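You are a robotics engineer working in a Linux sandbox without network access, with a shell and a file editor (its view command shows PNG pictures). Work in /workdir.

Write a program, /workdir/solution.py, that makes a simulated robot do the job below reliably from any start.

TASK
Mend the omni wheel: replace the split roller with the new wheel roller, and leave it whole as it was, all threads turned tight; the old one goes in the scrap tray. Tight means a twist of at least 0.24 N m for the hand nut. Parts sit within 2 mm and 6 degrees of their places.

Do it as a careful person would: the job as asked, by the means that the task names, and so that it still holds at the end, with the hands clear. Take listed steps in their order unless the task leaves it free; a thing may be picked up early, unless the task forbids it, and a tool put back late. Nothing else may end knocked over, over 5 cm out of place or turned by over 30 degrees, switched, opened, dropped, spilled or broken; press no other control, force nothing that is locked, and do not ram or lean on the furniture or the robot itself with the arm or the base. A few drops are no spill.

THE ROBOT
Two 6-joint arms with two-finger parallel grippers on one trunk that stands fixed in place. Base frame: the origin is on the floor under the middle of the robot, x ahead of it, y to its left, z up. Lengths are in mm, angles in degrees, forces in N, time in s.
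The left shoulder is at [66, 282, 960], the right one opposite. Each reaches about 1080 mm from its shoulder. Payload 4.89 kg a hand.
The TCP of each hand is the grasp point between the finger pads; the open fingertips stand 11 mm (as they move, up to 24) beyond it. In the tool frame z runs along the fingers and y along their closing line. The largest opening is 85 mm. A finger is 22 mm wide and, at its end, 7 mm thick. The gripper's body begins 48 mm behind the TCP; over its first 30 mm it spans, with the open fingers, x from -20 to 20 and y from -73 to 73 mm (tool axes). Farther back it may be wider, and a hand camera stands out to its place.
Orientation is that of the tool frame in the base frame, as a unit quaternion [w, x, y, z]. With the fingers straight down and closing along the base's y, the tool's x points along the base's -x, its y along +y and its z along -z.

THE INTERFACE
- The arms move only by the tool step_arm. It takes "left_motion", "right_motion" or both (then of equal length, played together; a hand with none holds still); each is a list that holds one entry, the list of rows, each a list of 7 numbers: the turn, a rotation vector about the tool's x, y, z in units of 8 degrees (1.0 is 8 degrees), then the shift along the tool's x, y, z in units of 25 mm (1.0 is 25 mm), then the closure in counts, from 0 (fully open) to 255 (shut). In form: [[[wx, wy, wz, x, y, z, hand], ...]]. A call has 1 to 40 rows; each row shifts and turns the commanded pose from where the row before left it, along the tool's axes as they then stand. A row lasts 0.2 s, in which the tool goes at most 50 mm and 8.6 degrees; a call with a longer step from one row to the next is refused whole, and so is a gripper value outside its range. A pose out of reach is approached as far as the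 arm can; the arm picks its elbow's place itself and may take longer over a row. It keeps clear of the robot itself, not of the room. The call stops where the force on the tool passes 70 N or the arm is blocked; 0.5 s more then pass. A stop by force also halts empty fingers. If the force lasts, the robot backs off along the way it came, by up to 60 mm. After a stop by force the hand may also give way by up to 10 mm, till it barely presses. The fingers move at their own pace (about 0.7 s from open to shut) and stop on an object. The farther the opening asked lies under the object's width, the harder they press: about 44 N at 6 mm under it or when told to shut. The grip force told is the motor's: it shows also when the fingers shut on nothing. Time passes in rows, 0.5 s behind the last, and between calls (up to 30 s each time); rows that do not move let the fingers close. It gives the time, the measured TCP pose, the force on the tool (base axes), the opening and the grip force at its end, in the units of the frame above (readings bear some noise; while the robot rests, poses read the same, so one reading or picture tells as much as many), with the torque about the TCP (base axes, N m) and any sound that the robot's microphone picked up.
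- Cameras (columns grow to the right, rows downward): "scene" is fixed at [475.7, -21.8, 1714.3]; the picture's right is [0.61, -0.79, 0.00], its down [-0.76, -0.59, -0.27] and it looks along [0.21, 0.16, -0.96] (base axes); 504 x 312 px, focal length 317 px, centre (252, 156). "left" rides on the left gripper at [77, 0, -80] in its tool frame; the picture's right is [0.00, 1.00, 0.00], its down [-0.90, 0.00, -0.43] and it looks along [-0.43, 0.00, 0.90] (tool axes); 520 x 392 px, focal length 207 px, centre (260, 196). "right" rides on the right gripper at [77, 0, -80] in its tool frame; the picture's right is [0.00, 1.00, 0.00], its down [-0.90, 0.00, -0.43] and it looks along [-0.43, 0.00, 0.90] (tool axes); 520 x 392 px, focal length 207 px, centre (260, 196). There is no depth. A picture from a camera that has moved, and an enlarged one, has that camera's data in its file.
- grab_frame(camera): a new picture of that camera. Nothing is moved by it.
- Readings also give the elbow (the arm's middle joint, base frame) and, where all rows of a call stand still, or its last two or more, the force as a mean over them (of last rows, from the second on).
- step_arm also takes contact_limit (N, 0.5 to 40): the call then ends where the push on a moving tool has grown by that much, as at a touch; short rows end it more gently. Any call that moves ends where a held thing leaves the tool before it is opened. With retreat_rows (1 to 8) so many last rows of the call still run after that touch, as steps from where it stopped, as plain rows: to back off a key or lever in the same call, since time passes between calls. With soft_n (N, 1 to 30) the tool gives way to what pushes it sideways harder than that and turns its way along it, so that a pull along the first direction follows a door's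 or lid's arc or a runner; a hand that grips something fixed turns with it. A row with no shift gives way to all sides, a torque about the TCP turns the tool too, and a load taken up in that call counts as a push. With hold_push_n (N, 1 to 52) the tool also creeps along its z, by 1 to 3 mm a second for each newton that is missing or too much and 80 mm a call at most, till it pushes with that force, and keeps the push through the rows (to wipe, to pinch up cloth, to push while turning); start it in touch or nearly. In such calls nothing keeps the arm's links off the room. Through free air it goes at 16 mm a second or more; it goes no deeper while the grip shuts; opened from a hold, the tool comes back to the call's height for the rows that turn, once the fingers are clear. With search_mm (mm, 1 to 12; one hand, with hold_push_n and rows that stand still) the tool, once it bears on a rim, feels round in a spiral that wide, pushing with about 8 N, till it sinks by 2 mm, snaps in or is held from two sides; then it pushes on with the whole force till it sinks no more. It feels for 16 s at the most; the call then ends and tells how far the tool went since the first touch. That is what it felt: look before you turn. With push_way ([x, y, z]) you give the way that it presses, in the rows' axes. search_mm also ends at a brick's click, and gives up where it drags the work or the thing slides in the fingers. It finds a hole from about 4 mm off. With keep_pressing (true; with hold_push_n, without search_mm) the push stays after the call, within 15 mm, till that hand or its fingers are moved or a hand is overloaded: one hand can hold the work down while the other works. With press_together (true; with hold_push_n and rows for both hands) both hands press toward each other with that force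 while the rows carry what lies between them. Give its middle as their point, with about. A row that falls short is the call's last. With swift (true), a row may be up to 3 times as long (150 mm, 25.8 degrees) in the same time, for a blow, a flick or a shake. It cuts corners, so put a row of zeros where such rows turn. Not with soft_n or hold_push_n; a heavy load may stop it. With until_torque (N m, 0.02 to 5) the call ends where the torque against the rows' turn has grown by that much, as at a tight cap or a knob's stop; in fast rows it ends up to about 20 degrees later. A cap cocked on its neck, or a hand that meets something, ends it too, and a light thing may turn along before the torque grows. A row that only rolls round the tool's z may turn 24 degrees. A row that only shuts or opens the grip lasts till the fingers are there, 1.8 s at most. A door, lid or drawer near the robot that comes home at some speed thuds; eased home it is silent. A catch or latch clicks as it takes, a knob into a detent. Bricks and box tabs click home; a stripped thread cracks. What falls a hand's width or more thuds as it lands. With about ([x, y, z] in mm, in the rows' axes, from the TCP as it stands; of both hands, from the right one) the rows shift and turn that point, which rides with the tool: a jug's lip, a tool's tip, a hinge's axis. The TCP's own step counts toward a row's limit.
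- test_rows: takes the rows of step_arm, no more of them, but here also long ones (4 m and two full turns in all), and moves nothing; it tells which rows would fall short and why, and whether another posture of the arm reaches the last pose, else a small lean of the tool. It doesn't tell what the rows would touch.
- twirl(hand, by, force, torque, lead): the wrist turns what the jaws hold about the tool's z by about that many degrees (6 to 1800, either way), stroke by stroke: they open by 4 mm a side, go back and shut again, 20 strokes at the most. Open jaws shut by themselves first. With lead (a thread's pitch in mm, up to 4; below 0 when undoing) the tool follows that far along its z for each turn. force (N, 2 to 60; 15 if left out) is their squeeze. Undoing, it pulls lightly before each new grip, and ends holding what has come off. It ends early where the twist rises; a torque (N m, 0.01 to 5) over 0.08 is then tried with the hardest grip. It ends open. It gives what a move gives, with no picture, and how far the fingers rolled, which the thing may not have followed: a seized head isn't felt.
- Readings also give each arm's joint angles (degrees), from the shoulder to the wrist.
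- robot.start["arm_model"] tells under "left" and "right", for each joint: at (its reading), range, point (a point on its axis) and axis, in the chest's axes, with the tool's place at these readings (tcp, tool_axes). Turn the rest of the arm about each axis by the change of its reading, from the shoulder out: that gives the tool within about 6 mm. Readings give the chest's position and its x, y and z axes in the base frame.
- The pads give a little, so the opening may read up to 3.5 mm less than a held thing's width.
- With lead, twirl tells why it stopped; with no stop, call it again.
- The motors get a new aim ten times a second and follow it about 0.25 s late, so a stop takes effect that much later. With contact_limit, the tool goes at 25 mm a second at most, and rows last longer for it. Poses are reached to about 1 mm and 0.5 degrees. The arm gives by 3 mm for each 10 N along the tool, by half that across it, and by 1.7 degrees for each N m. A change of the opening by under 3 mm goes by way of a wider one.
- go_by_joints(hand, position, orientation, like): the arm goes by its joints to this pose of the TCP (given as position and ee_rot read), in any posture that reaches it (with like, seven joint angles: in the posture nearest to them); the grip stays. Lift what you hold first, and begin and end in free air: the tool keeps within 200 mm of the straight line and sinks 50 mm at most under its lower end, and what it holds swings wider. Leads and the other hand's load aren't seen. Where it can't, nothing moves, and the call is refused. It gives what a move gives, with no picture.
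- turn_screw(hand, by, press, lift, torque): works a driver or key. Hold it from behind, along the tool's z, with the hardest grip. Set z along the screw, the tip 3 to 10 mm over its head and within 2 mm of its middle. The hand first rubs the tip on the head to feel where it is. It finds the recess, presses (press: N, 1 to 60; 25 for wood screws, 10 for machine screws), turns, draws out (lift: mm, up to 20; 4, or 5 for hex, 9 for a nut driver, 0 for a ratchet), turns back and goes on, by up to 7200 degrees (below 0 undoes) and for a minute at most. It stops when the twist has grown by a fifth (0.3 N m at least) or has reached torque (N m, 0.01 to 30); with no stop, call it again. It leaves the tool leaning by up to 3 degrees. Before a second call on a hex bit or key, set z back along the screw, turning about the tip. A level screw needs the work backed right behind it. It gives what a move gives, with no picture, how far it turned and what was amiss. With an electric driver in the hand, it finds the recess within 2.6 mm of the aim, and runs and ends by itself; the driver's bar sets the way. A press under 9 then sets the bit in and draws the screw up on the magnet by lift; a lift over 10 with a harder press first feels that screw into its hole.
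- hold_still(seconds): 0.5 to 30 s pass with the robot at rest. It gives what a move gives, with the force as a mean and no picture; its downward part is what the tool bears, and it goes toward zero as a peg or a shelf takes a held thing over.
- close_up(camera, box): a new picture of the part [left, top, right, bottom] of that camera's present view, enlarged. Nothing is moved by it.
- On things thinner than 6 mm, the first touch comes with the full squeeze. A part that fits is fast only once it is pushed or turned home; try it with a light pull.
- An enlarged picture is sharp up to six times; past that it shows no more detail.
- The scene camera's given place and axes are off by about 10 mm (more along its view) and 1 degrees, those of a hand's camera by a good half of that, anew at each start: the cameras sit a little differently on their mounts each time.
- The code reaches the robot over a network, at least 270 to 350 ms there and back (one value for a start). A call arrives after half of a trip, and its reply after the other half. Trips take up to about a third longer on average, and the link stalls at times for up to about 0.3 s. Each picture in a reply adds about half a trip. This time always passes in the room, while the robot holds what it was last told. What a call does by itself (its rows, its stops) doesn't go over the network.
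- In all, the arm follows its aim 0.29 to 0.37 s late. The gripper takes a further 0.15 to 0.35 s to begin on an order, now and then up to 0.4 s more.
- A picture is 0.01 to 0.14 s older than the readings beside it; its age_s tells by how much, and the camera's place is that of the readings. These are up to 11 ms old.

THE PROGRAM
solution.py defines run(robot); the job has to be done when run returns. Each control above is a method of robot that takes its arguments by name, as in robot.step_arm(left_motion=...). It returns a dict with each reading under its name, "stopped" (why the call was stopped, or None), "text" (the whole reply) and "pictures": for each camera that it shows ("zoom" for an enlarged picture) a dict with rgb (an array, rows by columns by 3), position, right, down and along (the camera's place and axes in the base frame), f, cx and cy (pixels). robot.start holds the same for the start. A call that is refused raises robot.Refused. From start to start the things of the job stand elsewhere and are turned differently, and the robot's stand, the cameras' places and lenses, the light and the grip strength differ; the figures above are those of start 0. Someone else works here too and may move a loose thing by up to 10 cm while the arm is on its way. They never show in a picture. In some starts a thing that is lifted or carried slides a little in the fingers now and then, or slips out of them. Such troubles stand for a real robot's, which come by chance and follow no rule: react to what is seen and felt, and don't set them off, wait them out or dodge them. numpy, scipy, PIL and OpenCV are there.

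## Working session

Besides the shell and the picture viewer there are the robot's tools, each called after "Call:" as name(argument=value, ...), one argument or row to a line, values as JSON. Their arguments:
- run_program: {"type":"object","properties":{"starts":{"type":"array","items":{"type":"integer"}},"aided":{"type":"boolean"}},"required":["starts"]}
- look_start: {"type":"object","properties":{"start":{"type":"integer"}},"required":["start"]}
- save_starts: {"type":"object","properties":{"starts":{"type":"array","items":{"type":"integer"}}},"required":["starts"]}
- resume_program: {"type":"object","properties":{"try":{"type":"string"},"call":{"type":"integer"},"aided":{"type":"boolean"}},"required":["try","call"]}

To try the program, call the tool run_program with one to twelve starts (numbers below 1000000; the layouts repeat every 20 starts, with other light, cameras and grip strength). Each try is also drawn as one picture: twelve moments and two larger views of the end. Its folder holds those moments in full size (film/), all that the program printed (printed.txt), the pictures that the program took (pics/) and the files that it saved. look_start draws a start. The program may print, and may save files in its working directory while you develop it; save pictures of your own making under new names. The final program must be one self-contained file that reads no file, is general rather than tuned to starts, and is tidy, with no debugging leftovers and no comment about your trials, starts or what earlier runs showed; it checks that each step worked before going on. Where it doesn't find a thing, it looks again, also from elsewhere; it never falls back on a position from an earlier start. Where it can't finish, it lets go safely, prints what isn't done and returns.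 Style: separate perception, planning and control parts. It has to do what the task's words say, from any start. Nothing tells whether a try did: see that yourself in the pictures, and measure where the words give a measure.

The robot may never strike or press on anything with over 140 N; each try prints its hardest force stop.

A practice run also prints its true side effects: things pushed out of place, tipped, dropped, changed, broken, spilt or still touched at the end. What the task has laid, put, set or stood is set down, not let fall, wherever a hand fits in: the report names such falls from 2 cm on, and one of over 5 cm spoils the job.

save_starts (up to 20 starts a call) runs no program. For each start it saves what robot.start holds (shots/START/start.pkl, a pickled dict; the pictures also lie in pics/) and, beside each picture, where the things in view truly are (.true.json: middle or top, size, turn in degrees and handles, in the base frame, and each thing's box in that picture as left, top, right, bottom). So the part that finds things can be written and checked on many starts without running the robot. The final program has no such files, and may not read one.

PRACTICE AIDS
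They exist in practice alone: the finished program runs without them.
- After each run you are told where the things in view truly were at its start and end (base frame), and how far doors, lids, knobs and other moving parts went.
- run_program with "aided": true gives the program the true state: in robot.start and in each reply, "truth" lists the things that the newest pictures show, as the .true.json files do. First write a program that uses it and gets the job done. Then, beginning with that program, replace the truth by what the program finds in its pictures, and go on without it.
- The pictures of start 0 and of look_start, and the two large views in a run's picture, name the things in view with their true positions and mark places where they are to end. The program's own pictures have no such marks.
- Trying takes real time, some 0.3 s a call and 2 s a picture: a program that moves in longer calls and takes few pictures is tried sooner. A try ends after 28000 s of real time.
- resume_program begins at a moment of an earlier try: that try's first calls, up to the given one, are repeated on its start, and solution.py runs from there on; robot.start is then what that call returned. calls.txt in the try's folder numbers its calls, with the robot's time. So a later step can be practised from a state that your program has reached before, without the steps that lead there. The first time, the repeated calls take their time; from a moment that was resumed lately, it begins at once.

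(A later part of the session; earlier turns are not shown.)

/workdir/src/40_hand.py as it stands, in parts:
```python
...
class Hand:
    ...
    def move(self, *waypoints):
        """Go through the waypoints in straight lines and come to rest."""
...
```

Call:
run_program(
  starts=[0,2,3,4,5,7,8,9,10,11,12,14],
  aided=true,
)

```text
start 0: the program ran to its end; ended at 51 s after 24 calls; force stops 0; side effects: none; picture: runs/019_start0/film.png
truly, at the start (base frame, mm): wheel roller middle [775.0, -17.0, 764.0], turned 0.0 degrees; wheel roller middle [819.0, 1.0, 764.0], turned 45.0 degrees; wheel roller middle [837.0, 45.0, 764.0], turned 90.0 degrees; wheel roller middle [819.0, 89.0, 764.0], turned 135.0 degrees; wheel roller middle [775.0, 107.0, 764.0], turned 180.0 degrees; wheel roller middle [731.0, 89.0, 764.0], turned -135.0 degrees; wheel roller middle [713.0, 45.0, 764.0], turned -90.0 degrees; wheel roller middle [629.0, 93.0, 757.0], turned -107.0 degrees; wheel cover middle [775.0, 45.0, 776.0], turned -90.0 degrees; drive sprocket middle [775.0, 45.0, 793.0], turned -90.0 degrees; hand nut middle [775.0, 45.0, 808.0], turned -90.0 degrees; hub cap middle [775.0, 45.0, 824.0], turned -90.0 degrees; split roller middle [731.0, 1.0, 764.0], turned -45.0 degrees; omni scrap top [688.0, -124.0, 744.0], turned 63.0 degrees; scrap tray middle [688.0, -124.0, 753.0], turned 63.0 degrees; folded t-shirt middle [778.0, 384.0, 771.0], turned -89.0 degrees
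truly, at the end (base frame, mm): wheel roller middle [775.0, -17.0, 764.0], turned 0.0 degrees; wheel roller middle [819.0, 1.0, 764.0], turned 45.0 degrees; wheel roller middle [837.0, 45.0, 764.0], turned 90.0 degrees; wheel roller middle [819.0, 88.0, 764.0], turned 135.0 degrees; wheel roller middle [775.0, 107.0, 764.0], turned 180.0 degrees; wheel roller middle [731.0, 89.0, 764.0], turned -135.0 degrees; wheel roller middle [713.0, 45.0, 764.0], turned -90.0 degrees; wheel roller middle [629.0, 93.0, 757.0], turned -107.0 degrees; wheel cover middle [775.0, 45.0, 776.0], turned -90.0 degrees; drive sprocket middle [775.0, 45.0, 793.0], turned -90.0 degrees; hand nut middle [775.0, 45.0, 808.0], turned -90.0 degrees; hub cap middle [775.0, 45.0, 824.0], turned -90.0 degrees; split roller middle [731.0, 1.0, 764.0], turned -45.0 degrees; omni scrap top [688.0, -124.0, 744.0], turned 63.0 degrees
stopped because the left arm was held up: stopped in row 3 (left hand): the held thing left the tool; the commanded pose is now the measured one
not done: find the wheel, the new roller and the tray; take off the hub cap; take off the hand nut; take off the sprocket; take off the cover; put the split roller in the scrap tray; fit the new roller; put back the cover; put back the sprocket; screw the hand nut tight; push on the hub cap; check the wheel and the tray
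sim time 51.1 calls 24 looks 9

start 2: the program ran to its end; ended at 51 s after 24 calls; force stops 0; side effects: none; picture: runs/019_start2/film.png
truly, at the start (base frame, mm): wheel roller middle [536.0, 6.0, 764.0], turned -45.0 degrees; wheel roller middle [580.0, -13.0, 764.0], turned 0.0 degrees; wheel roller middle [624.0, 6.0, 764.0], turned 45.0 degrees; wheel roller middle [642.0, 49.0, 764.0], turned 90.0 degrees; wheel roller middle [624.0, 93.0, 764.0], turned 135.0 degrees; wheel roller middle [580.0, 111.0, 764.0], turned 180.0 degrees; wheel roller middle [536.0, 93.0, 764.0], turned -135.0 degrees; wheel roller middle [622.0, 220.0, 757.0], turned -170.0 degrees; wheel cover middle [580.0, 49.0, 776.0], turned -135.0 degrees; drive sprocket middle [580.0, 49.0, 793.0], turned -135.0 degrees; hand nut middle [580.0, 49.0, 808.0], turned -135.0 degrees; hub cap middle [580.0, 49.0, 824.0], turned -135.0 degrees; split roller middle [518.0, 49.0, 764.0], turned -90.0 degrees; omni scrap top [491.0, -120.0, 744.0], turned -149.0 degrees; roller cradle middle [622.0, 219.0, 749.0], turned -170.0 degrees; wheel hub middle [580.0, 49.0, 789.0], turned -135.0 degrees
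truly, at the end (base frame, mm): wheel roller middle [536.0, 5.0, 764.0], turned -45.0 degrees; wheel roller middle [580.0, -12.0, 764.0], turned 0.0 degrees; wheel roller middle [624.0, 6.0, 764.0], turned 45.0 degrees; wheel roller middle [642.0, 49.0, 764.0], turned 90.0 degrees; wheel roller middle [624.0, 93.0, 764.0], turned 135.0 degrees; wheel roller middle [580.0, 112.0, 764.0], turned -180.0 degrees; wheel roller middle [536.0, 93.0, 764.0], turned -135.0 degrees; wheel roller middle [622.0, 220.0, 757.0], turned -170.0 degrees; wheel cover middle [580.0, 49.0, 776.0], turned -135.0 degrees; drive sprocket middle [580.0, 49.0, 793.0], turned -135.0 degrees; hand nut middle [580.0, 49.0, 808.0], turned -135.0 degrees; hub cap middle [580.0, 49.0, 824.0], turned -135.0 degrees; split roller middle [518.0, 49.0, 764.0], turned -90.0 degrees; omni scrap top [491.0, -120.0, 744.0], turned -149.0 degrees; roller cradle middle [622.0, 219.0, 749.0], turned -170.0 degrees
stopped because the left arm was held up: stopped in row 3 (left hand): the held thing left the tool; the commanded pose is now the measured one
not done: find the wheel, the new roller and the tray; take off the hub cap; take off the hand nut; take off the sprocket; take off the cover; put the split roller in the scrap tray; fit the new roller; put back the cover; put back the sprocket; screw the hand nut tight; push on the hub cap; check the wheel and the tray
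sim time 51.0 calls 24 looks 9

start 3: the program ran to its end; ended at 55 s after 24 calls; force stops 0; side effects: none; picture: runs/019_start3/film.png
truly, at the start (base frame, mm): wheel roller middle [536.0, 6.0, 764.0], turned -45.0 degrees; wheel roller middle [580.0, -13.0, 764.0], turned 0.0 degrees; wheel roller middle [624.0, 6.0, 764.0], turned 45.0 degrees; wheel roller middle [642.0, 49.0, 764.0], turned 90.0 degrees; wheel roller middle [624.0, 93.0, 764.0], turned 135.0 degrees; wheel roller middle [580.0, 111.0, 764.0], turned 180.0 degrees; wheel roller middle [536.0, 93.0, 764.0], turned -135.0 degrees; wheel roller middle [734.0, 131.0, 757.0], turned -124.0 degrees; wheel cover middle [580.0, 49.0, 776.0], turned -135.0 degrees; drive sprocket middle [580.0, 49.0, 793.0], turned -135.0 degrees; hand nut middle [580.0, 49.0, 808.0], turned -135.0 degrees; hub cap middle [580.0, 49.0, 824.0], turned -135.0 degrees; split roller middle [518.0, 49.0, 764.0], turned -90.0 degrees; omni scrap top [385.0, -25.0, 744.0], turned -137.0 degrees; folded t-shirt middle [821.0, 287.0, 771.0], turned -134.0 degrees; folded t-shirt middle [822.0, 292.0, 750.0], turned -136.0 degrees
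truly, at the end (base frame, mm): wheel roller middle [536.0, 5.0, 764.0], turned -45.0 degrees; wheel roller middle [580.0, -12.0, 764.0], turned 0.0 degrees; wheel roller middle [624.0, 6.0, 764.0], turned 45.0 degrees; wheel roller middle [642.0, 49.0, 764.0], turned 90.0 degrees; wheel roller middle [624.0, 93.0, 764.0], turned 135.0 degrees; wheel roller middle [580.0, 112.0, 764.0], turned -180.0 degrees; wheel roller middle [536.0, 93.0, 764.0], turned -135.0 degrees; wheel roller middle [734.0, 131.0, 757.0], turned -124.0 degrees; wheel cover middle [580.0, 49.0, 776.0], turned -135.0 degrees; drive sprocket middle [580.0, 49.0, 793.0], turned -135.0 degrees; hand nut middle [580.0, 49.0, 808.0], turned -135.0 degrees; hub cap middle [580.0, 49.0, 824.0], turned -135.0 degrees; split roller middle [518.0, 49.0, 764.0], turned -90.0 degrees; omni scrap top [385.0, -25.0, 744.0], turned -137.0 degrees
stopped because the left arm was held up: stopped in row 3 (left hand): the held thing left the tool; the commanded pose is now the measured one
not done: find the wheel, the new roller and the tray; take off the hub cap; take off the hand nut; take off the sprocket; take off the cover; put the split roller in the scrap tray; fit the new roller; put back the cover; put back the sprocket; screw the hand nut tight; push on the hub cap; check the wheel and the tray
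sim time 54.7 calls 24 looks 9

start 4: the program ran to its end; ended at 53 s after 24 calls; force stops 0; side effects: none; picture: runs/019_start4/film.png
truly, at the start (base frame, mm): wheel roller middle [607.0, 6.0, 764.0], turned -45.0 degrees; wheel roller middle [651.0, -13.0, 764.0], turned 0.0 degrees; wheel roller middle [694.0, 6.0, 764.0], turned 45.0 degrees; wheel roller middle [713.0, 49.0, 764.0], turned 90.0 degrees; wheel roller middle [694.0, 93.0, 764.0], turned 135.0 degrees; wheel roller middle [651.0, 111.0, 764.0], turned 180.0 degrees; wheel roller middle [607.0, 93.0, 764.0], turned -135.0 degrees; wheel roller middle [809.0, 108.0, 757.0], turned -142.0 degrees; wheel cover middle [651.0, 49.0, 776.0], turned -135.0 degrees; drive sprocket middle [651.0, 49.0, 793.0], turned -135.0 degrees; hand nut middle [651.0, 49.0, 808.0], turned -135.0 degrees; hub cap middle [651.0, 49.0, 824.0], turned -135.0 degrees; split roller middle [589.0, 49.0, 764.0], turned -90.0 degrees; omni scrap top [469.0, -17.0, 744.0], turned -108.0 degrees; scrap tray middle [469.0, -17.0, 753.0], turned -108.0 degrees; wheel hub middle [651.0, 49.0, 789.0], turned -135.0 degrees
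truly, at the end (base frame, mm): wheel roller middle [607.0, 5.0, 764.0], turned -45.0 degrees; wheel roller middle [651.0, -12.0, 764.0], turned 0.0 degrees; wheel roller middle [694.0, 6.0, 764.0], turned 45.0 degrees; wheel roller middle [712.0, 49.0, 764.0], turned 90.0 degrees; wheel roller middle [694.0, 93.0, 764.0], turned 135.0 degrees; wheel roller middle [651.0, 112.0, 764.0], turned 180.0 degrees; wheel roller middle [607.0, 94.0, 764.0], turned -135.0 degrees; wheel roller middle [809.0, 108.0, 757.0], turned -142.0 degrees; wheel cover middle [651.0, 49.0, 776.0], turned -135.0 degrees; drive sprocket middle [651.0, 49.0, 793.0], turned -135.0 degrees; hand nut middle [651.0, 49.0, 808.0], turned -135.0 degrees; hub cap middle [651.0, 49.0, 824.0], turned -135.0 degrees; split roller middle [588.0, 49.0, 764.0], turned -90.0 degrees; omni scrap top [469.0, -17.0, 744.0], turned -108.0 degrees
stopped because the left arm was held up: stopped in row 3 (left hand): the held thing left the tool; the commanded pose is now the measured one
not done: find the wheel, the new roller and the tray; take off the hub cap; take off the hand nut; take off the sprocket; take off the cover; put the split roller in the scrap tray; fit the new roller; put back the cover; put back the sprocket; screw the hand nut tight; push on the hub cap; check the wheel and the tray
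sim time 53.1 calls 24 looks 9

start 5: the program ran to its end; ended at 834 s after 337 calls; force stops 1, the hardest at 70 N; side effects: omni hub was pushed out of place; picture: runs/019_start5/film.png
truly, at the start (base frame, mm): wheel roller middle [536.0, 6.0, 764.0], turned -45.0 degrees; wheel roller middle [580.0, -13.0, 764.0], turned 0.0 degrees; wheel roller middle [624.0, 6.0, 764.0], turned 45.0 degrees; wheel roller middle [642.0, 49.0, 764.0], turned 90.0 degrees; wheel roller middle [624.0, 93.0, 764.0], turned 135.0 degrees; wheel roller middle [580.0, 111.0, 764.0], turned 180.0 degrees; wheel roller middle [536.0, 93.0, 764.0], turned -135.0 degrees; wheel roller middle [597.0, 229.0, 757.0], turned -164.0 degrees; wheel cover middle [580.0, 49.0, 776.0], turned -135.0 degrees; drive sprocket middle [580.0, 49.0, 793.0], turned -135.0 degrees; hand nut middle [580.0, 49.0, 808.0], turned -135.0 degrees; hub cap middle [580.0, 49.0, 824.0], turned -135.0 degrees; split roller middle [518.0, 49.0, 764.0], turned -90.0 degrees; omni scrap top [497.0, 166.0, 744.0], turned 38.0 degrees; roller cradle middle [597.0, 228.0, 749.0], turned -164.0 degrees; scrap tray middle [497.0, 166.0, 753.0], turned 38.0 degrees
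truly, at the end (base frame, mm): wheel roller middle [657.0, -131.0, 752.0], turned -50.0 degrees; wheel roller middle [700.0, -153.0, 752.0], turned -6.0 degrees; wheel roller middle [745.0, -140.0, 752.0], turned 39.0 degrees; wheel roller middle [767.0, -98.0, 752.0], turned 84.0 degrees; wheel roller middle [753.0, -52.0, 752.0], turned 129.0 degrees; wheel roller middle [711.0, -30.0, 752.0], turned 174.0 degrees; wheel roller middle [666.0, -44.0, 752.0], turned -141.0 degrees; wheel roller middle [644.0, -85.0, 752.0], turned 85.0 degrees; wheel cover middle [705.0, -92.0, 764.0], turned -141.0 degrees; drive sprocket middle [705.0, -92.0, 781.0], turned -141.0 degrees; hand nut middle [705.0, -92.0, 796.0], turned -66.0 degrees; hub cap middle [705.0, -92.0, 813.0], turned -28.0 degrees; split roller middle [495.0, 169.0, 755.0], turned -54.0 degrees; omni scrap top [497.0, 166.0, 744.0], turned 38.0 degrees; scrap tray middle [497.0, 166.0, 753.0], turned 38.0 degrees; roller cradle middle [597.0, 228.0, 749.0], turned -164.0 degrees
done: find the wheel, the new roller and the tray
done: take off the hub cap
done: take off the hand nut
done: take off the sprocket
done: take off the cover
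done: put the split roller in the scrap tray
done: fit the new roller
done: put back the cover
done: put back the sprocket
done: screw the hand nut tight
stopped because the hub cap sticks to the wheel
not done: push on the hub cap; check the wheel and the tray
while withdrawing: the left arm was held up: stopped in row 15 (left hand): the force on the tool passed its limit at 70 N (the readings are from after the stop); the commanded pose is now the measured one
sim time 833.6 calls 337 looks 57

start 7: the program ran to its end; ended at 780 s after 346 calls; force stops 0; side effects: none; picture: runs/019_start7/film.png
truly, at the start (base frame, mm): wheel roller middle [571.0, -30.0, 764.0], turned -45.0 degrees; wheel roller middle [615.0, -48.0, 764.0], turned 0.0 degrees; wheel roller middle [659.0, -30.0, 764.0], turned 45.0 degrees; wheel roller middle [677.0, 14.0, 764.0], turned 90.0 degrees; wheel roller middle [659.0, 58.0, 764.0], turned 135.0 degrees; wheel roller middle [615.0, 76.0, 764.0], turned 180.0 degrees; wheel roller middle [571.0, 58.0, 764.0], turned -135.0 degrees; wheel roller middle [684.0, 161.0, 757.0], turned -159.0 degrees; wheel cover middle [615.0, 14.0, 776.0], turned -135.0 degrees; drive sprocket middle [615.0, 14.0, 793.0], turned -135.0 degrees; hand nut middle [615.0, 14.0, 808.0], turned -135.0 degrees; hub cap middle [615.0, 14.0, 824.0], turned -135.0 degrees; split roller middle [553.0, 14.0, 764.0], turned -90.0 degrees; omni scrap top [623.0, -190.0, 744.0], turned -160.0 degrees; wheel hub middle [615.0, 14.0, 789.0], turned -135.0 degrees; wheel leaflet middle [886.0, -221.0, 873.0], turned -140.0 degrees
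truly, at the end (base frame, mm): wheel roller middle [570.0, -28.0, 764.0], turned -47.0 degrees; wheel roller middle [614.0, -48.0, 764.0], turned -2.0 degrees; wheel roller middle [657.0, -31.0, 764.0], turned 43.0 degrees; wheel roller middle [677.0, 12.0, 764.0], turned 88.0 degrees; wheel roller middle [660.0, 56.0, 764.0], turned 133.0 degrees; wheel roller middle [617.0, 76.0, 764.0], turned 178.0 degrees; wheel roller middle [572.0, 59.0, 764.0], turned -137.0 degrees; wheel roller middle [553.0, 16.0, 764.0], turned 88.0 degrees; wheel cover middle [615.0, 14.0, 776.0], turned -137.0 degrees; drive sprocket middle [615.0, 14.0, 793.0], turned -137.0 degrees; hand nut middle [615.0, 14.0, 808.0], turned -63.0 degrees; hub cap middle [615.0, 14.0, 824.0], turned -28.0 degrees; split roller middle [620.0, -186.0, 755.0], turned -66.0 degrees; omni scrap top [623.0, -190.0, 744.0], turned -160.0 degrees
done: find the wheel, the new roller and the tray
done: take off the hub cap
done: take off the hand nut
done: take off the sprocket
done: take off the cover
done: put the split roller in the scrap tray
done: fit the new roller
done: put back the cover
done: put back the sprocket
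done: screw the hand nut tight
done: push on the hub cap
done: check the wheel and the tray
sim time 780.0 calls 346 looks 63

start 8: the program ran to its end; ended at 852 s after 350 calls; force stops 0; side effects: none; picture: runs/019_start8/film.png
truly, at the start (base frame, mm): wheel roller middle [571.0, 41.0, 764.0], turned -45.0 degrees; wheel roller middle [615.0, 23.0, 764.0], turned 0.0 degrees; wheel roller middle [659.0, 41.0, 764.0], turned 45.0 degrees; wheel roller middle [677.0, 85.0, 764.0], turned 90.0 degrees; wheel roller middle [659.0, 129.0, 764.0], turned 135.0 degrees; wheel roller middle [615.0, 147.0, 764.0], turned 180.0 degrees; wheel roller middle [571.0, 129.0, 764.0], turned -135.0 degrees; wheel roller middle [778.0, 112.0, 757.0], turned -172.0 degrees; wheel cover middle [615.0, 85.0, 776.0], turned -135.0 degrees; drive sprocket middle [615.0, 85.0, 793.0], turned -135.0 degrees; hand nut middle [615.0, 85.0, 808.0], turned -135.0 degrees; hub cap middle [615.0, 85.0, 824.0], turned -135.0 degrees; split roller middle [553.0, 85.0, 764.0], turned -90.0 degrees; omni scrap top [460.0, -16.0, 744.0], turned 163.0 degrees; wheel hub middle [615.0, 85.0, 789.0], turned -135.0 degrees; wheel leaflet middle [905.0, -22.0, 873.0], turned -136.0 degrees
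truly, at the end (base frame, mm): wheel roller middle [570.0, 42.0, 764.0], turned -47.0 degrees; wheel roller middle [613.0, 23.0, 764.0], turned -2.0 degrees; wheel roller middle [658.0, 40.0, 764.0], turned 43.0 degrees; wheel roller middle [677.0, 83.0, 764.0], turned 88.0 degrees; wheel roller middle [660.0, 127.0, 764.0], turned 133.0 degrees; wheel roller middle [617.0, 147.0, 764.0], turned 178.0 degrees; wheel roller middle [573.0, 130.0, 764.0], turned -137.0 degrees; wheel roller middle [553.0, 86.0, 764.0], turned 88.0 degrees; wheel cover middle [615.0, 85.0, 776.0], turned -137.0 degrees; drive sprocket middle [615.0, 85.0, 793.0], turned -137.0 degrees; hand nut middle [615.0, 85.0, 808.0], turned -59.0 degrees; hub cap middle [615.0, 85.0, 824.0], turned -32.0 degrees; split roller middle [454.0, -13.0, 755.0], turned -102.0 degrees; omni scrap top [460.0, -16.0, 744.0], turned 163.0 degrees
done: find the wheel, the new roller and the tray
the hub cap is not in the fingers; looking for it
done: take off the hub cap
done: take off the hand nut
done: take off the sprocket
done: take off the cover
done: put the split roller in the scrap tray
done: fit the new roller
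done: put back the cover
done: put back the sprocket
done: screw the hand nut tight
done: push on the hub cap
done: check the wheel and the tray
sim time 851.7 calls 350 looks 68

start 9: the program ran to its end; ended at 52 s after 24 calls; force stops 0; side effects: none; picture: runs/019_start9/film.png
truly, at the start (base frame, mm): wheel roller middle [642.0, 41.0, 764.0], turned -45.0 degrees; wheel roller middle [686.0, 23.0, 764.0], turned 0.0 degrees; wheel roller middle [730.0, 41.0, 764.0], turned 45.0 degrees; wheel roller middle [748.0, 85.0, 764.0], turned 90.0 degrees; wheel roller middle [730.0, 129.0, 764.0], turned 135.0 degrees; wheel roller middle [686.0, 147.0, 764.0], turned 180.0 degrees; wheel roller middle [642.0, 129.0, 764.0], turned -135.0 degrees; wheel roller middle [813.0, 162.0, 757.0], turned -126.0 degrees; wheel cover middle [686.0, 85.0, 776.0], turned -135.0 degrees; drive sprocket middle [686.0, 85.0, 793.0], turned -135.0 degrees; hand nut middle [686.0, 85.0, 808.0], turned -135.0 degrees; hub cap middle [686.0, 85.0, 824.0], turned -135.0 degrees; split roller middle [624.0, 85.0, 764.0], turned -90.0 degrees; omni scrap top [562.0, -52.0, 744.0], turned -132.0 degrees; scrap tray middle [562.0, -52.0, 753.0], turned -132.0 degrees; wheel hub middle [686.0, 85.0, 789.0], turned -135.0 degrees
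truly, at the end (base frame, mm): wheel roller middle [642.0, 41.0, 764.0], turned -45.0 degrees; wheel roller middle [686.0, 23.0, 764.0], turned 0.0 degrees; wheel roller middle [730.0, 41.0, 764.0], turned 45.0 degrees; wheel roller middle [748.0, 85.0, 764.0], turned 90.0 degrees; wheel roller middle [730.0, 129.0, 764.0], turned 135.0 degrees; wheel roller middle [686.0, 147.0, 764.0], turned -180.0 degrees; wheel roller middle [642.0, 129.0, 764.0], turned -135.0 degrees; wheel roller middle [813.0, 162.0, 757.0], turned -126.0 degrees; wheel cover middle [686.0, 85.0, 776.0], turned -135.0 degrees; drive sprocket middle [686.0, 85.0, 793.0], turned -135.0 degrees; hand nut middle [686.0, 85.0, 808.0], turned -135.0 degrees; hub cap middle [686.0, 85.0, 824.0], turned -135.0 degrees; split roller middle [624.0, 85.0, 764.0], turned -90.0 degrees; omni scrap top [562.0, -52.0, 744.0], turned -132.0 degrees
stopped because the left arm was held up: stopped in row 3 (left hand): the held thing left the tool; the commanded pose is now the measured one
not done: find the wheel, the new roller and the tray; take off the hub cap; take off the hand nut; take off the sprocket; take off the cover; put the split roller in the scrap tray; fit the new roller; put back the cover; put back the sprocket; screw the hand nut tight; push on the hub cap; check the wheel and the tray
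sim time 51.5 calls 24 looks 9

start 10: the program ran to its end; ended at 52 s after 24 calls; force stops 0; side effects: none; picture: runs/019_start10/film.png
truly, at the start (base frame, mm): wheel roller middle [501.0, 41.0, 764.0], turned -45.0 degrees; wheel roller middle [544.0, 23.0, 764.0], turned 0.0 degrees; wheel roller middle [588.0, 41.0, 764.0], turned 45.0 degrees; wheel roller middle [606.0, 85.0, 764.0], turned 90.0 degrees; wheel roller middle [588.0, 129.0, 764.0], turned 135.0 degrees; wheel roller middle [544.0, 147.0, 764.0], turned 180.0 degrees; wheel roller middle [501.0, 129.0, 764.0], turned -135.0 degrees; wheel roller middle [638.0, 165.0, 757.0], turned -118.0 degrees; wheel cover middle [544.0, 85.0, 776.0], turned -135.0 degrees; drive sprocket middle [544.0, 85.0, 793.0], turned -135.0 degrees; hand nut middle [544.0, 85.0, 808.0], turned -135.0 degrees; hub cap middle [544.0, 85.0, 824.0], turned -135.0 degrees; split roller middle [482.0, 85.0, 764.0], turned -90.0 degrees; omni scrap top [395.0, -2.0, 744.0], turned 148.0 degrees; wheel leaflet middle [753.0, -155.0, 873.0], turned -121.0 degrees; folded t-shirt middle [786.0, 323.0, 771.0], turned -134.0 degrees
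truly, at the end (base frame, mm): wheel roller middle [500.0, 41.0, 764.0], turned -45.0 degrees; wheel roller middle [544.0, 23.0, 764.0], turned 0.0 degrees; wheel roller middle [589.0, 41.0, 764.0], turned 45.0 degrees; wheel roller middle [606.0, 85.0, 764.0], turned 90.0 degrees; wheel roller middle [588.0, 129.0, 764.0], turned 135.0 degrees; wheel roller middle [544.0, 147.0, 764.0], turned -180.0 degrees; wheel roller middle [501.0, 129.0, 764.0], turned -135.0 degrees; wheel roller middle [638.0, 165.0, 757.0], turned -118.0 degrees; wheel cover middle [544.0, 85.0, 776.0], turned -135.0 degrees; drive sprocket middle [544.0, 85.0, 793.0], turned -135.0 degrees; hand nut middle [544.0, 85.0, 808.0], turned -135.0 degrees; hub cap middle [544.0, 85.0, 824.0], turned -135.0 degrees; split roller middle [482.0, 85.0, 764.0], turned -90.0 degrees; omni scrap top [395.0, -2.0, 744.0], turned 148.0 degrees
stopped because the left arm was held up: stopped in row 3 (left hand): the held thing left the tool; the commanded pose is now the measured one
not done: find the wheel, the new roller and the tray; take off the hub cap; take off the hand nut; take off the sprocket; take off the cover; put the split roller in the scrap tray; fit the new roller; put back the cover; put back the sprocket; screw the hand nut tight; push on the hub cap; check the wheel and the tray
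sim time 52.1 calls 24 looks 9

start 11: the program ran to its end; ended at 803 s after 338 calls; force stops 0; side effects: none; picture: runs/019_start11/film.png
truly, at the start (base frame, mm): wheel roller middle [607.0, 6.0, 764.0], turned -45.0 degrees; wheel roller middle [651.0, -13.0, 764.0], turned 0.0 degrees; wheel roller middle [694.0, 6.0, 764.0], turned 45.0 degrees; wheel roller middle [713.0, 49.0, 764.0], turned 90.0 degrees; wheel roller middle [694.0, 93.0, 764.0], turned 135.0 degrees; wheel roller middle [651.0, 111.0, 764.0], turned 180.0 degrees; wheel roller middle [607.0, 93.0, 764.0], turned -135.0 degrees; wheel roller middle [604.0, 162.0, 757.0], turned -150.0 degrees; wheel cover middle [651.0, 49.0, 776.0], turned -135.0 degrees; drive sprocket middle [651.0, 49.0, 793.0], turned -135.0 degrees; hand nut middle [651.0, 49.0, 808.0], turned -135.0 degrees; hub cap middle [651.0, 49.0, 824.0], turned -135.0 degrees; split roller middle [589.0, 49.0, 764.0], turned -90.0 degrees; omni scrap top [538.0, -61.0, 744.0], turned -118.0 degrees; roller cradle middle [604.0, 161.0, 749.0], turned -150.0 degrees; scrap tray middle [538.0, -61.0, 753.0], turned -118.0 degrees
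truly, at the end (base frame, mm): wheel roller middle [605.0, 7.0, 764.0], turned -47.0 degrees; wheel roller middle [649.0, -12.0, 764.0], turned -2.0 degrees; wheel roller middle [693.0, 4.0, 764.0], turned 43.0 degrees; wheel roller middle [712.0, 48.0, 764.0], turned 88.0 degrees; wheel roller middle [696.0, 92.0, 764.0], turned 133.0 degrees; wheel roller middle [652.0, 112.0, 764.0], turned 178.0 degrees; wheel roller middle [608.0, 95.0, 764.0], turned -137.0 degrees; wheel roller middle [589.0, 51.0, 764.0], turned 88.0 degrees; wheel cover middle [651.0, 49.0, 776.0], turned -137.0 degrees; drive sprocket middle [650.0, 50.0, 793.0], turned -137.0 degrees; hand nut middle [651.0, 49.0, 808.0], turned -60.0 degrees; hub cap middle [651.0, 49.0, 824.0], turned -26.0 degrees; split roller middle [534.0, -56.0, 755.0], turned -30.0 degrees; omni scrap top [538.0, -61.0, 744.0], turned -118.0 degrees
done: find the wheel, the new roller and the tray
done: take off the hub cap
done: take off the hand nut
done: take off the sprocket
done: take off the cover
done: put the split roller in the scrap tray
done: fit the new roller
done: put back the cover
done: put back the sprocket
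done: screw the hand nut tight
done: push on the hub cap
done: check the wheel and the tray
sim time 803.2 calls 338 looks 63

start 12: the program ran to its end; ended at 53 s after 24 calls; force stops 0; side effects: none; picture: runs/019_start12/film.png
truly, at the start (base frame, mm): wheel roller middle [536.0, 76.0, 764.0], turned -45.0 degrees; wheel roller middle [580.0, 58.0, 764.0], turned 0.0 degrees; wheel roller middle [624.0, 76.0, 764.0], turned 45.0 degrees; wheel roller middle [642.0, 120.0, 764.0], turned 90.0 degrees; wheel roller middle [624.0, 164.0, 764.0], turned 135.0 degrees; wheel roller middle [580.0, 182.0, 764.0], turned 180.0 degrees; wheel roller middle [536.0, 164.0, 764.0], turned -135.0 degrees; wheel roller middle [645.0, 227.0, 757.0], turned -142.0 degrees; wheel cover middle [580.0, 120.0, 776.0], turned -135.0 degrees; drive sprocket middle [580.0, 120.0, 793.0], turned -135.0 degrees; hand nut middle [580.0, 120.0, 808.0], turned -135.0 degrees; hub cap middle [580.0, 120.0, 824.0], turned -135.0 degrees; split roller middle [518.0, 120.0, 764.0], turned -90.0 degrees; omni scrap top [467.0, -34.0, 744.0], turned -145.0 degrees; scrap tray middle [467.0, -34.0, 753.0], turned -145.0 degrees; roller cradle middle [646.0, 226.0, 749.0], turned -142.0 degrees
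truly, at the end (base frame, mm): wheel roller middle [536.0, 76.0, 764.0], turned -45.0 degrees; wheel roller middle [580.0, 59.0, 764.0], turned 0.0 degrees; wheel roller middle [623.0, 77.0, 764.0], turned 45.0 degrees; wheel roller middle [641.0, 120.0, 764.0], turned 90.0 degrees; wheel roller middle [623.0, 164.0, 764.0], turned 135.0 degrees; wheel roller middle [580.0, 183.0, 764.0], turned -180.0 degrees; wheel roller middle [536.0, 164.0, 764.0], turned -135.0 degrees; wheel roller middle [645.0, 227.0, 757.0], turned -142.0 degrees; wheel cover middle [580.0, 120.0, 776.0], turned -135.0 degrees; drive sprocket middle [580.0, 120.0, 793.0], turned -135.0 degrees; hand nut middle [580.0, 120.0, 808.0], turned -135.0 degrees; hub cap middle [580.0, 120.0, 824.0], turned -135.0 degrees; split roller middle [517.0, 120.0, 764.0], turned -90.0 degrees; omni scrap top [467.0, -34.0, 744.0], turned -145.0 degrees
stopped because the left arm was held up: stopped in row 3 (left hand): the held thing left the tool; the commanded pose is now the measured one
not done: find the wheel, the new roller and the tray; take off the hub cap; take off the hand nut; take off the sprocket; take off the cover; put the split roller in the scrap tray; fit the new roller; put back the cover; put back the sprocket; screw the hand nut tight; push on the hub cap; check the wheel and the tray
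sim time 53.1 calls 24 looks 9

start 14: the program ran to its end; ended at 820 s after 339 calls; force stops 1, the hardest at 79 N; side effects: omni hub was pushed out of place; picture: runs/019_start14/film.png
truly, at the start (base frame, mm): wheel roller middle [677.0, 6.0, 764.0], turned -45.0 degrees; wheel roller middle [721.0, -13.0, 764.0], turned 0.0 degrees; wheel roller middle [765.0, 6.0, 764.0], turned 45.0 degrees; wheel roller middle [783.0, 49.0, 764.0], turned 90.0 degrees; wheel roller middle [765.0, 93.0, 764.0], turned 135.0 degrees; wheel roller middle [721.0, 111.0, 764.0], turned 180.0 degrees; wheel roller middle [677.0, 93.0, 764.0], turned -135.0 degrees; wheel roller middle [814.0, 194.0, 757.0], turned -134.0 degrees; wheel cover middle [721.0, 49.0, 776.0], turned -135.0 degrees; drive sprocket middle [721.0, 49.0, 793.0], turned -135.0 degrees; hand nut middle [721.0, 49.0, 808.0], turned -135.0 degrees; hub cap middle [721.0, 49.0, 824.0], turned -135.0 degrees; split roller middle [659.0, 49.0, 764.0], turned -90.0 degrees; omni scrap top [530.0, -10.0, 744.0], turned -125.0 degrees; wheel leaflet middle [892.0, -154.0, 873.0], turned -132.0 degrees; scrap tray middle [530.0, -10.0, 753.0], turned -125.0 degrees
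truly, at the end (base frame, mm): wheel roller middle [566.0, 54.0, 752.0], turned -45.0 degrees; wheel roller middle [610.0, 35.0, 752.0], turned 0.0 degrees; wheel roller middle [654.0, 53.0, 752.0], turned 45.0 degrees; wheel roller middle [672.0, 96.0, 752.0], turned 90.0 degrees; wheel roller middle [654.0, 141.0, 752.0], turned 135.0 degrees; wheel roller middle [610.0, 159.0, 752.0], turned 180.0 degrees; wheel roller middle [566.0, 141.0, 752.0], turned -135.0 degrees; wheel roller middle [548.0, 97.0, 752.0], turned 90.0 degrees; wheel cover middle [610.0, 97.0, 764.0], turned -135.0 degrees; drive sprocket middle [610.0, 97.0, 781.0], turned -135.0 degrees; hand nut middle [610.0, 97.0, 796.0], turned -57.0 degrees; hub cap middle [610.0, 97.0, 813.0], turned -19.0 degrees; split roller middle [522.0, -5.0, 755.0], turned -30.0 degrees; omni scrap top [530.0, -10.0, 744.0], turned -125.0 degrees
done: find the wheel, the new roller and the tray
done: take off the hub cap
done: take off the hand nut
done: take off the sprocket
done: take off the cover
done: put the split roller in the scrap tray
done: fit the new roller
done: put back the cover
done: put back the sprocket
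done: screw the hand nut tight
stopped because the hub cap sticks to the wheel
not done: push on the hub cap; check the wheel and the tray
while withdrawing: the left arm was held up: stopped in row 13 (left hand): the force on the tool passed its limit at 79 N (the readings are from after the stop); the commanded pose is now the measured one
sim time 820.0 calls 339 looks 59
```

```bash
cd /workdir
python lg.py 019_start0 20 24 2 | cut -c1-170; grep -h "< feel_height" -B3 runs/019_start*/log.txt | grep -E "feel_height" | awk '{printf "%s ", $NF}'; echo; for s in 5 14; do n=$(grep -m1 "> fit_cap" runs/019_start$s/log.txt | awk '{print $1}'); python lg.py 019_start$s $n 400 1 | cut -c1-150; done; echo; n=$(grep -m1 "> fit_cap" runs/019_start7/log.txt | awk '{print $1}'); python lg.py 019_start7 $((n+3)) $((n+6)) 1
```

```text
20 34.1 @ view 9 [781.4 43.97 767.78] 100 TRUE wheel cover [775.0, 45.0, 776.0] y-90.0 t0
20 34.1 < measure_wheel view9 [781.4 43.97 767.78] (-12, 0, 12) => (<[776.44 48.67 766.58] y-0.2 t0.0>, 0.90)
20 34.1 < calibrate (view3, view4, view5, view6, view7, view8, view9) (<[779.3 44.03 768.35] y-0.0 t0.0>, <[779.09 43.91 767.99] y-0.1 t0.0>, <[773.82 40.77 768.24] y-0.1
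20 34.1 > feel_height
21 38.7 . l8 g244 p=[774.6 44.6 868.9] y-138.2 F=[-0.3 0.8 -0.4] Tz=-0.01 w=3.9
21 38.7 > lower <[775.25 44.77 855.71] y42.1 t0.0> 3
22 43.6 . l16 g244 {push3} p=[774.5 44.7 855. ] y-137.7 F=[-0.3 0.6 2.4] Tz=-0.02 w=0.1
22 43.6 < lower => -0.71
22 43.6 < feel_height => 767.50
22 43.6 < calibrate (view3, view4, view5, view6, view7, view8, view9) (<[779.3 44.03 768.35] y-0.0 t0.0>, <[779.09 43.91 767.99] y-0.1 t0.0>, <[773.82 40.77 768.24] y-0.1
22 43.6 < green_shares (view3, view4, view5, view6, view7, view8, view9) <[775.21 44.76 767.5 ] y-0.1 t0.0> => [1. 1. 1. 1. 1. 0. 1. 1.]
22 43.6 > search new roller [775.21 44.76 767.5 ]
22 43.6 > overlook [775.21 44.76 767.5 ]
23 45.0 . l12 g244 p=[774.7 44.7 863.9] y-137.7 F=[0.2 0.5 0. ] Tz=-0.02 w=3.7 STOP stopped in row 3 (left hand): the held thing left the tool; the commanded pose is now 
23 45.0 !! overlook Failure the left arm was held up: stopped in row 3 (left hand): the held thing left the tool; the commanded pose is now the measured one
23 45.0 !! search Failure the left arm was held up: stopped in row 3 (left hand): the held thing left the tool; the commanded pose is now the measured one
23 45.0 !! survey Failure the left arm was held up: stopped in row 3 (left hand): the held thing left the tool; the commanded pose is now the measured one
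23 45.0 > withdraw
23 45.0 > let_wheel_go
24 51.1 . l26 g244 p=[ 419.5 402.5 1094.9] y0.0 F=[-0.9 0.4 0.1] Tz=0.0 w=3.7
767.50 767.90 767.50 767.70 767.90 767.60 767.60 767.80 767.80 767.80 767.80 768.00 
323 773.6 . l8 g255 {push6} p=[699.4 -90.5 786.5] y-29.5 F=[ 0.1 0.9 -0.2] Tz=0.01 w=22.0
323 773.6 > fit_cap hub cap
323 773.6 > bring hub cap <[579.66 49.88 817.3 ] y-68.0 t0.0> 15.50
324 777.6 . l15 g255 p=[577.5 49.1 860. ] y-23.4 F=[ 0.1 0.5 -0.6] Tz=0.0 w=22.0
325 777.6 @ view 57 [577.94 49.67 841.3 ] 25.00 HELD hub cap intool [-0.6 0.1 19. ] y-23.0 t0
325 777.6 < measure_held view57 hub cap <[577.94 49.67 834.3 ] y-68.0 t0.2> => <[577.33 49.08 834.3 ] y-66.6 t0.2>
326 782.4 . l15 g255 {push4} p=[579.4 49.7 845.7] y-24.5 F=[-0.7 0.4 0.6] Tz=0.0 w=22.0
327 784.7 . l6 g255 {push4} p=[579.6 49.9 844.1] y-25.0 F=[-4.4 1.1 6.1] Tz=0.0 w=22.0
327 784.7 < lower => 1.10
328 787.5 . l9 g255 {push20} p=[579.3 49.9 843.1] y-25.0 F=[-6.2 0.9 19.7] Tz=-0.03 w=22.0 heard: snap
328 787.5 > comes_away
329 790.4 . l9 g255 {push2} p=[579.1 50. 845.9] y-25.0 F=[-0.8 0. -3.4] Tz=0.03 w=22.0
329 790.4 < comes_away => True
330 793.3 . l9 g255 {push6} p=[578.5 50.3 850.2] y-25.0 F=[ 1.7 -1.4 -4.2] Tz=0.04 w=22.0
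330 793.3 !! lift_clear Failure the hub cap sticks to the wheel
330 793.3 !! fit_cap Failure the hub cap sticks to the wheel
330 793.3 !! shift Failure the hub cap sticks to the wheel
330 793.3 > withdraw
330 793.3 > set_down [700.13 -89.94 740.8 ] hub cap
330 793.3 > bring hub cap <[700.13 -89.94 740.8 ] y-72.4 t0.0> 22
331 797.4 . l15 g255 p=[705.1 -91.8 827. ] y-29.0 F=[0.3 0.8 1.9] Tz=0.01 w=22.0 STOP heard: pop stops so far: 1, the hardest at 70 N stopped in row 1
331 797.4 !! bring Failure the left arm was held up: stopped in row 15 (left hand): the force on the tool passed its limit at 70 N (the readings are f
331 797.4 !! set_down Failure the left arm was held up: stopped in row 15 (left hand): the force on the tool passed its limit at 70 N (the readings ar
332 806.4 . l40 g255 {push3} p=[705.5 -91.2 832.3] y-29.0 F=[1.1 0.4 0.5] Tz=-0.02 w=22.0 stops so far: 1, the hardest at 70 N
333 815.4 . l40 g255 {push3} p=[705.2 -92.4 836.8] y-29.0 F=[0.4 0.1 0. ] Tz=-0.01 w=22.0 stops so far: 1, the hardest at 70 N
334 824.6 . l40 g255 {push3} p=[704.6 -91.3 841.4] y-29.0 F=[-0.4 -0.1 0.4] Tz=0.0 w=22.0 stops so far: 1, the hardest at 70 N
334 824.6 < lower => 74.40
335 826.4 . l4 g255 {push1} p=[704.5 -91.8 843.5] y-29.0 F=[-0.5 -0.2 -0.9] Tz=0.01 w=22.0 stops so far: 1, the hardest at 70 N
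336 828.1 . l1 g148 p=[704.6 -91.6 842.4] y-29.0 F=[0.4 0.8 0. ] Tz=-0.03 w=35.7 stops so far: 1, the hardest at 70 N
336 828.1 > let_wheel_go
337 833.6 . l22 g148 p=[ 417.2 399.9 1095.9] y-0.2 F=[-0.3 0. -0.1] Tz=0.0 w=35.7 stops so far: 1, the hardest at 70 N
319 749.1 . l8 g255 {push6} p=[606.3 96.9 785. ] y-18.5 F=[-0.3 0.7 0.6] Tz=0.01 w=22.1
319 749.1 > fit_cap hub cap
319 749.1 > bring hub cap <[721.61 49.55 817.4 ] y-63.6 t0.0> 15.50
320 752.9 . l14 g255 p=[722.1 50.4 858.8] y-18.9 F=[0.4 0.8 0.4] Tz=0.0 w=22.1
321 752.9 @ view 58 [722.54 50.47 840. ] 25.00 HELD hub cap intool [ 0.1 -0.4 18.8] y-19.0 t0
321 752.9 < measure_held view58 hub cap <[722.54 50.47 833. ] y-63.3 t0.2> => <[721.79 50.48 833. ] y-62.2 t0.2>
322 757.3 . l14 g255 {push4} p=[721.2 49.5 844.3] y-20.5 F=[-0.7 1. 3.9] Tz=-0.02 w=22.1
322 757.3 < lower => 1.10
323 760.1 . l9 g255 {push20} p=[721.2 49.8 843.1] y-20.5 F=[-6.5 2.5 20.7] Tz=-0.01 w=22.1 heard: snap
323 760.1 > comes_away
324 762.9 . l9 g255 {push2} p=[720.7 49.8 852. ] y-20.5 F=[0.6 0. 0. ] Tz=0.03 w=22.1 heard: pop
324 762.9 < comes_away => True
325 765.0 . l6 g255 {push6} p=[720.6 50.1 867.5] y-20.5 F=[-0.4 0.3 0.4] Tz=-0.03 w=22.1
325 765.0 > bring hub cap <[721.61 49.55 817.4 ] y-62.4 t0.0> 15.50
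326 767.4 . l7 g255 p=[721.5 49.1 858.7] y-19.1 F=[ 0.2 -0.4 1.2] Tz=-0.03 w=22.1
327 767.4 @ view 59 [721.19 49.18 839.9 ] 25.00 HELD hub cap intool [-0.4 0. 19.7] y-19.0 t0
327 767.4 < measure_held view59 hub cap <[721.19 49.18 832.9 ] y-62.4 t0.2> => <[721.62 49.13 832.9 ] y-61.4 t0.2>
328 771.7 . l14 g255 {push4} p=[721.3 49.5 844.3] y-20.0 F=[-0.1 0.2 1.4] Tz=-0.01 w=22.1
329 773.7 . l5 g255 {push4} p=[721.4 49.4 844.2] y-20.0 F=[-0.1 -0.4 5.2] Tz=0.0 w=22.1
329 773.7 < lower => 1.00
330 776.5 . l9 g255 {push20} p=[721. 49.5 843.1] y-20.1 F=[-4.9 2.5 18.4] Tz=0.0 w=22.1 heard: snap
330 776.5 > comes_away
331 779.2 . l9 g255 {push2} p=[721.3 49.9 846. ] y-20.0 F=[-0.2 -0.1 -3.6] Tz=0.0 w=22.1
331 779.2 < comes_away => True
332 782.0 . l9 g255 {push6} p=[721.5 49.6 850.8] y-20.0 F=[-1.2 -0.7 -3.5] Tz=0.03 w=22.1
332 782.0 !! lift_clear Failure the hub cap sticks to the wheel
332 782.0 !! fit_cap Failure the hub cap sticks to the wheel
332 782.0 !! shift Failure the hub cap sticks to the wheel
332 782.0 > withdraw
332 782.0 > set_down [606.2 97.14 740.9 ] hub cap
332 782.0 > bring hub cap <[606.2 97.14 740.9 ] y-60.8 t0.0> 22
333 785.4 . l13 g255 p=[610.2 96.6 827. ] y-18.9 F=[0.8 0.1 3. ] Tz=-0.02 w=22.1 STOP heard: pop stops so far: 1, the hardest at 79 N stopped in row 1
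333 785.4 !! bring Failure the left arm was held up: stopped in row 13 (left hand): the force on the tool passed its limit at 79 N (the readings are f
333 785.4 !! set_down Failure the left arm was held up: stopped in row 13 (left hand): the force on the tool passed its limit at 79 N (the readings ar
334 794.3 . l40 g255 {push3} p=[609.8 96.7 831.8] y-18.9 F=[ 0.2 -0.2 -0.3] Tz=0.03 w=22.1 stops so far: 1, the hardest at 79 N
335 803.3 . l40 g255 {push3} p=[609.6 96.5 835.6] y-18.9 F=[ 0.1 0.6 -0.6] Tz=-0.01 w=22.1 stops so far: 1, the hardest at 79 N
336 812.3 . l40 g255 {push3} p=[610.7 96.5 839.9] y-18.9 F=[ 0. 0.4 -0.3] Tz=-0.02 w=22.1 stops so far: 1, the hardest at 79 N
336 812.3 < lower => 72.90
337 814.0 . l4 g255 {push1} p=[610.7 96.4 842.2] y-18.9 F=[ 0.4 -0.8 0.4] Tz=0.0 w=22.1 stops so far: 1, the hardest at 79 N
338 815.6 . l1 g148 p=[610.9 96.8 840.9] y-18.9 F=[-0.2 0.6 0. ] Tz=-0.02 w=36.0 stops so far: 1, the hardest at 79 N
338 815.6 > let_wheel_go
339 820.0 . l17 g148 p=[ 418. 400.6 1094.7] y0.1 F=[0.6 0.2 0.1] Tz=0.03 w=36.0 stops so far: 1, the hardest at 79 N

329 740.6 . l14 g255 {push4} p=[614.5 14.4 845.5] y-26.3 F=[-1.6 0.5 -0.8] Tz=0.01 w=22.0
330 742.8 . l6 g255 {push4} p=[615. 14.1 844.3] y-26.3 F=[-4.7 1.8 3.4] Tz=-0.03 w=22.0
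330 742.8 < lower => 1.20
331 745.5 . l9 g255 {push20} p=[614.5 14.1 843.4] y-26.3 F=[-7.7 4.3 19.9] Tz=0.0 w=22.0 heard: snap
331 745.5 > comes_away
332 748.2 . l9 g255 {push2} p=[614.3 14.5 845.9] y-26.3 F=[-0.1 0.1 -3.9] Tz=0.02 w=22.0
332 748.2 < comes_away => False
```

```bash
cd /workdir && python lg.py 019_start8 48 75 1 | cut -c1-170; for s in 5 7 8 11 14; do echo == $s; python lg.py 019_start$s 0 400 0 | grep -E "HELD|lower|!!|None" | sed -E 's/@ view ([0-9]+) \[[^]]*\] [0-9.]+/v\1/' | awk '{$2="";printf "%s |", $0}' | sed 's/intool//g; s/HELD//g; s/< lower =>/L/g'; echo; done
```

```text
48 114.3 . l3 g255 p=[614.4 85. 892.4] y-134.8 F=[ 0.2 -0.1 -0.2] Tz=-0.01 w=22.1
49 116.0 . r3 g64 p=[605.9 75.4 799.3] y45.1 F=[0.5 0.5 0.7] Tz=-0.03 w=61.9 STOP stopped in row 3 (right hand): the held thing left the tool; the commanded pose is now t
50 117.4 . r2 g64 p=[605.2 76.3 811.5] y45.0 F=[-0.5 0.5 0.4] Tz=0.04 w=63.8
51 122.6 . r21 g64 p=[ 419.5 -399.8 1093.3] y0.0 F=[0.1 0.3 0.4] Tz=0.0 w=63.8
51 122.6 > set_down [ 559.05 -115.08 740.8 ] hub cap
51 122.6 > bring hub cap <[ 559.05 -115.08 740.8 ] y-81.5 t0.0> 22
52 127.9 . l20 g255 p=[ 560.3 -114.5 789. ] y-36.8 F=[0.1 0. 0.3] Tz=0.03 w=0.1 STOP stopped in row 20 (left hand): the held thing left the tool; the commanded pose is no
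52 127.9 !! bring Mishap the hub cap is not in the fingers
52 127.9 !! set_down Mishap the hub cap is not in the fingers
52 127.9 > recover hub cap
53 130.0 . l2 g148 p=[ 560.3 -114.5 789. ] y-36.8 F=[-0.6 -0.4 0. ] Tz=-0.02 w=35.8
53 130.0 > let_wheel_go
53 130.0 > locate hub cap
54 132.4 . l7 g148 p=[ 560.6 -115.1 809.8] y-36.4 F=[ 0.4 -0.9 0.1] Tz=-0.01 w=35.8
55 132.4 @ view 17 [ 560.3 -114.5 740.8] 39.00 TRUE hub cap [593.0, -143.0, 747.0] y-53.0 t0
55 132.4 < match_part (view17) hub cap [ 560.3 -114.5 740.8] 22 1.00 => (0.00, <[ 547.3 -129.5 740.8] y0.0 t0.0>)
55 132.4 < measure_part view17 hub cap <[ 560.3 -114.5 740.8] y-81.8 t0.0> 22 => None
55 132.4 > search hub cap [ 560.3 -114.5 740.8]
56 137.8 . l19 g148 p=[ 521.1 -163.6 1101.1] y53.5 F=[ 0.3 -0.4 0.7] Tz=-0.02 w=35.8
57 137.8 @ view 18
58 145.2 . l28 g148 p=[ 599.5 -63.8 1101.8] y-126.3 F=[0.4 0.8 0.4] Tz=-0.02 w=35.8
59 145.2 @ view 19
59 145.2 < match_part (view18, view19) hub cap [ 560.3 -114.5 740.8] 330 2.50 => (0.55, <[ 589.8 -145. 740.8] y0.0 t0.0>)
59 145.2 < search => <[ 589.8 -145. 740.8] y0.0 t0.0>
60 150.4 . l18 g148 p=[ 589.2 -144.8 810.8] y-37.1 F=[-1. 0.2 0.1] Tz=-0.04 w=35.8
61 150.4 @ view 20 [ 589.8 -145. 740.8] 39.00 TRUE hub cap [593.0, -143.0, 747.0] y-53.0 t0
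61 150.4 < match_part (view20) hub cap [ 589.8 -145. 740.8] 22 1.00 => (0.97, <[ 593.8 -143. 740.8] y0.0 t0.0>)
61 150.4 < measure_part view20 hub cap <[ 589.8 -145. 740.8] y0.0 t0.0> 22 => <[ 592.65 -142.4 740.8 ] y0.0 t0.0>
62 153.5 . l7 g148 p=[ 592.9 -143. 808.7] y-36.6 F=[-0.1 -0.5 -0.2] Tz=0.0 w=35.8
63 156.3 . l9 g148 {'contact_limit': 5} p=[ 594. -142.5 767.7] y-36.6 F=[0.6 0.8 0. ] Tz=0.01 w=35.8
67 161.8 . l1 g255 p=[ 591.9 -142.8 766.7] y-36.6 F=[-0.8 -0.3 0. ] Tz=0.0 w=21.5
68 164.4 . l8 g255 {push6} p=[ 592.2 -142.7 787.4] y-36.6 F=[ 0.9 0. -0.3] Tz=-0.01 w=21.5
68 164.4 > set_down [ 559.05 -115.08 740.8 ] hub cap
68 164.4 > bring hub cap <[ 559.05 -115.08 740.8 ] y0.1 t0.0> 22
69 167.3 . l10 g255 p=[ 559.6 -117.2 787.3] y-36.6 F=[0.4 1. 0.1] Tz=0.0 w=21.5
70 167.3 @ view 21 [ 560.35 -116.8 768.4 ] 25.00 HELD hub cap intool [-0.9 -0.6 19.3] y-53.0 t0
70 167.3 < measure_held view21 hub cap <[ 560.35 -116.8 761.4 ] y-0.0 t0.0> => <[ 559.97 -117.52 761.4 ] y-1.7 t0.0>
71 172.5 . l18 g255 {push4} p=[ 558.9 -114.7 766.6] y-35.2 F=[-0.9 0.2 4.9] Tz=0.03 w=21.5
71 172.5 < lower => -0.10
72 174.3 . l4 g255 {push1} p=[ 558.9 -114.7 766.6] y-35.2 F=[-0.6 0.4 -0.3] Tz=-0.01 w=21.5
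73 175.9 . l1 g148 p=[ 558.9 -114.7 766.6] y-35.2 F=[ 0.3 -0.6 -0.5] Tz=0.0 w=35.6
73 175.9 > locate hub cap
74 178.4 . l7 g148 p=[ 559.8 -114.1 807.9] y-36.3 F=[ 0.8 -0.2 0.4] Tz=0.02 w=35.6
75 178.4 @ view 22 [ 559.28 -115.01 740.8 ] 39.00 TRUE hub cap [560.0, -115.0, 747.0] y-51.0 t0
75 178.4 < match_part (view22) hub cap [ 559.28 -115.01 740.8 ] 22 1.00 => (0.97, <[ 560.28 -115.01 740.8 ] y0.0 t0.0>)
75 178.4 < measure_part view22 hub cap <[ 559.28 -115.01 740.8 ] y-0.2 t0.0> 22 => <[ 559.34 -114.72 740.8 ] y-0.2 t0.0>
75 178.4 > lay_aside hand nut
== 5
22  L 0.92 |55  L -0.40 |126  L 0.49 |144  L -0.00 |162  L -0.31 |179  L -0.30 |197  L -0.01 |214  L 0.08 |229  L -0.01 |244  L 10.10 |327  L 1.10 |330  !! lift_clear Failure the hub cap sticks to the wheel |330  !! fit_cap Failure the hub cap sticks to the wheel |330  !! shift Failure the hub cap sticks to the wheel |331  !! bring Failure the left arm was held up: stopped in row 15 (left hand): the force on the tool passed its limit at 70 N (the readings are from after the stop); the commanded pose is now the |331  !! set_down Failure the left arm was held up: stopped in row 15 (left hand): the force on the tool passed its limit at 70 N (the readings are from after the stop); the commanded pose is now |334  L 74.40 |
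== 7
22  L 0.61 |57  L -0.30 |126  L 0.39 |144  L -0.10 |164  L -0.21 |182  L -0.40 |199  L -0.20 |216  L 0.30 |233  L -0.20 |250  L 10.21 |330  L 1.20 |
== 8
22  L 0.55 |52  !! bring Mishap the hub cap is not in the fingers |52  !! set_down Mishap the hub cap is not in the fingers |55  < measure_part view17 hub cap <[ 560.3 -114.5 740.8] y-81.8 t0.0> 22 => None |71  L -0.10 |139  L -0.50 |157  L 0.10 |177  L -0.11 |193  L -0.60 |211  L 0.09 |226  L 0.08 |241  L -0.01 |257  L 10.48 |334  L 1.30 |
== 11
22  L 0.79 |55  L -0.10 |129  L 0.58 |147  L -0.10 |166  L -0.51 |182  L -0.60 |198  L -0.30 |213  L -0.11 |228  L -0.30 |245  L 10.30 |322  L 1.30 |
== 14
22  L 0.34 |55  L -0.40 |126  L 0.29 |144  L -0.10 |164  L -0.10 |180  L -0.50 |197  L -0.00 |215  L 0.28 |230  L -0.00 |247  L 10.50 |322  L 1.10 |329  L 1.00 |332  !! lift_clear Failure the hub cap sticks to the wheel |332  !! fit_cap Failure the hub cap sticks to the wheel |332  !! shift Failure the hub cap sticks to the wheel |333  !! bring Failure the left arm was held up: stopped in row 13 (left hand): the force on the tool passed its limit at 79 N (the readings are from after the stop); the commanded pose is now the |333  !! set_down Failure the left arm was held up: stopped in row 13 (left hand): the force on the tool passed its limit at 79 N (the readings are from after the stop); the commanded pose is now |336  L 72.90 |
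```

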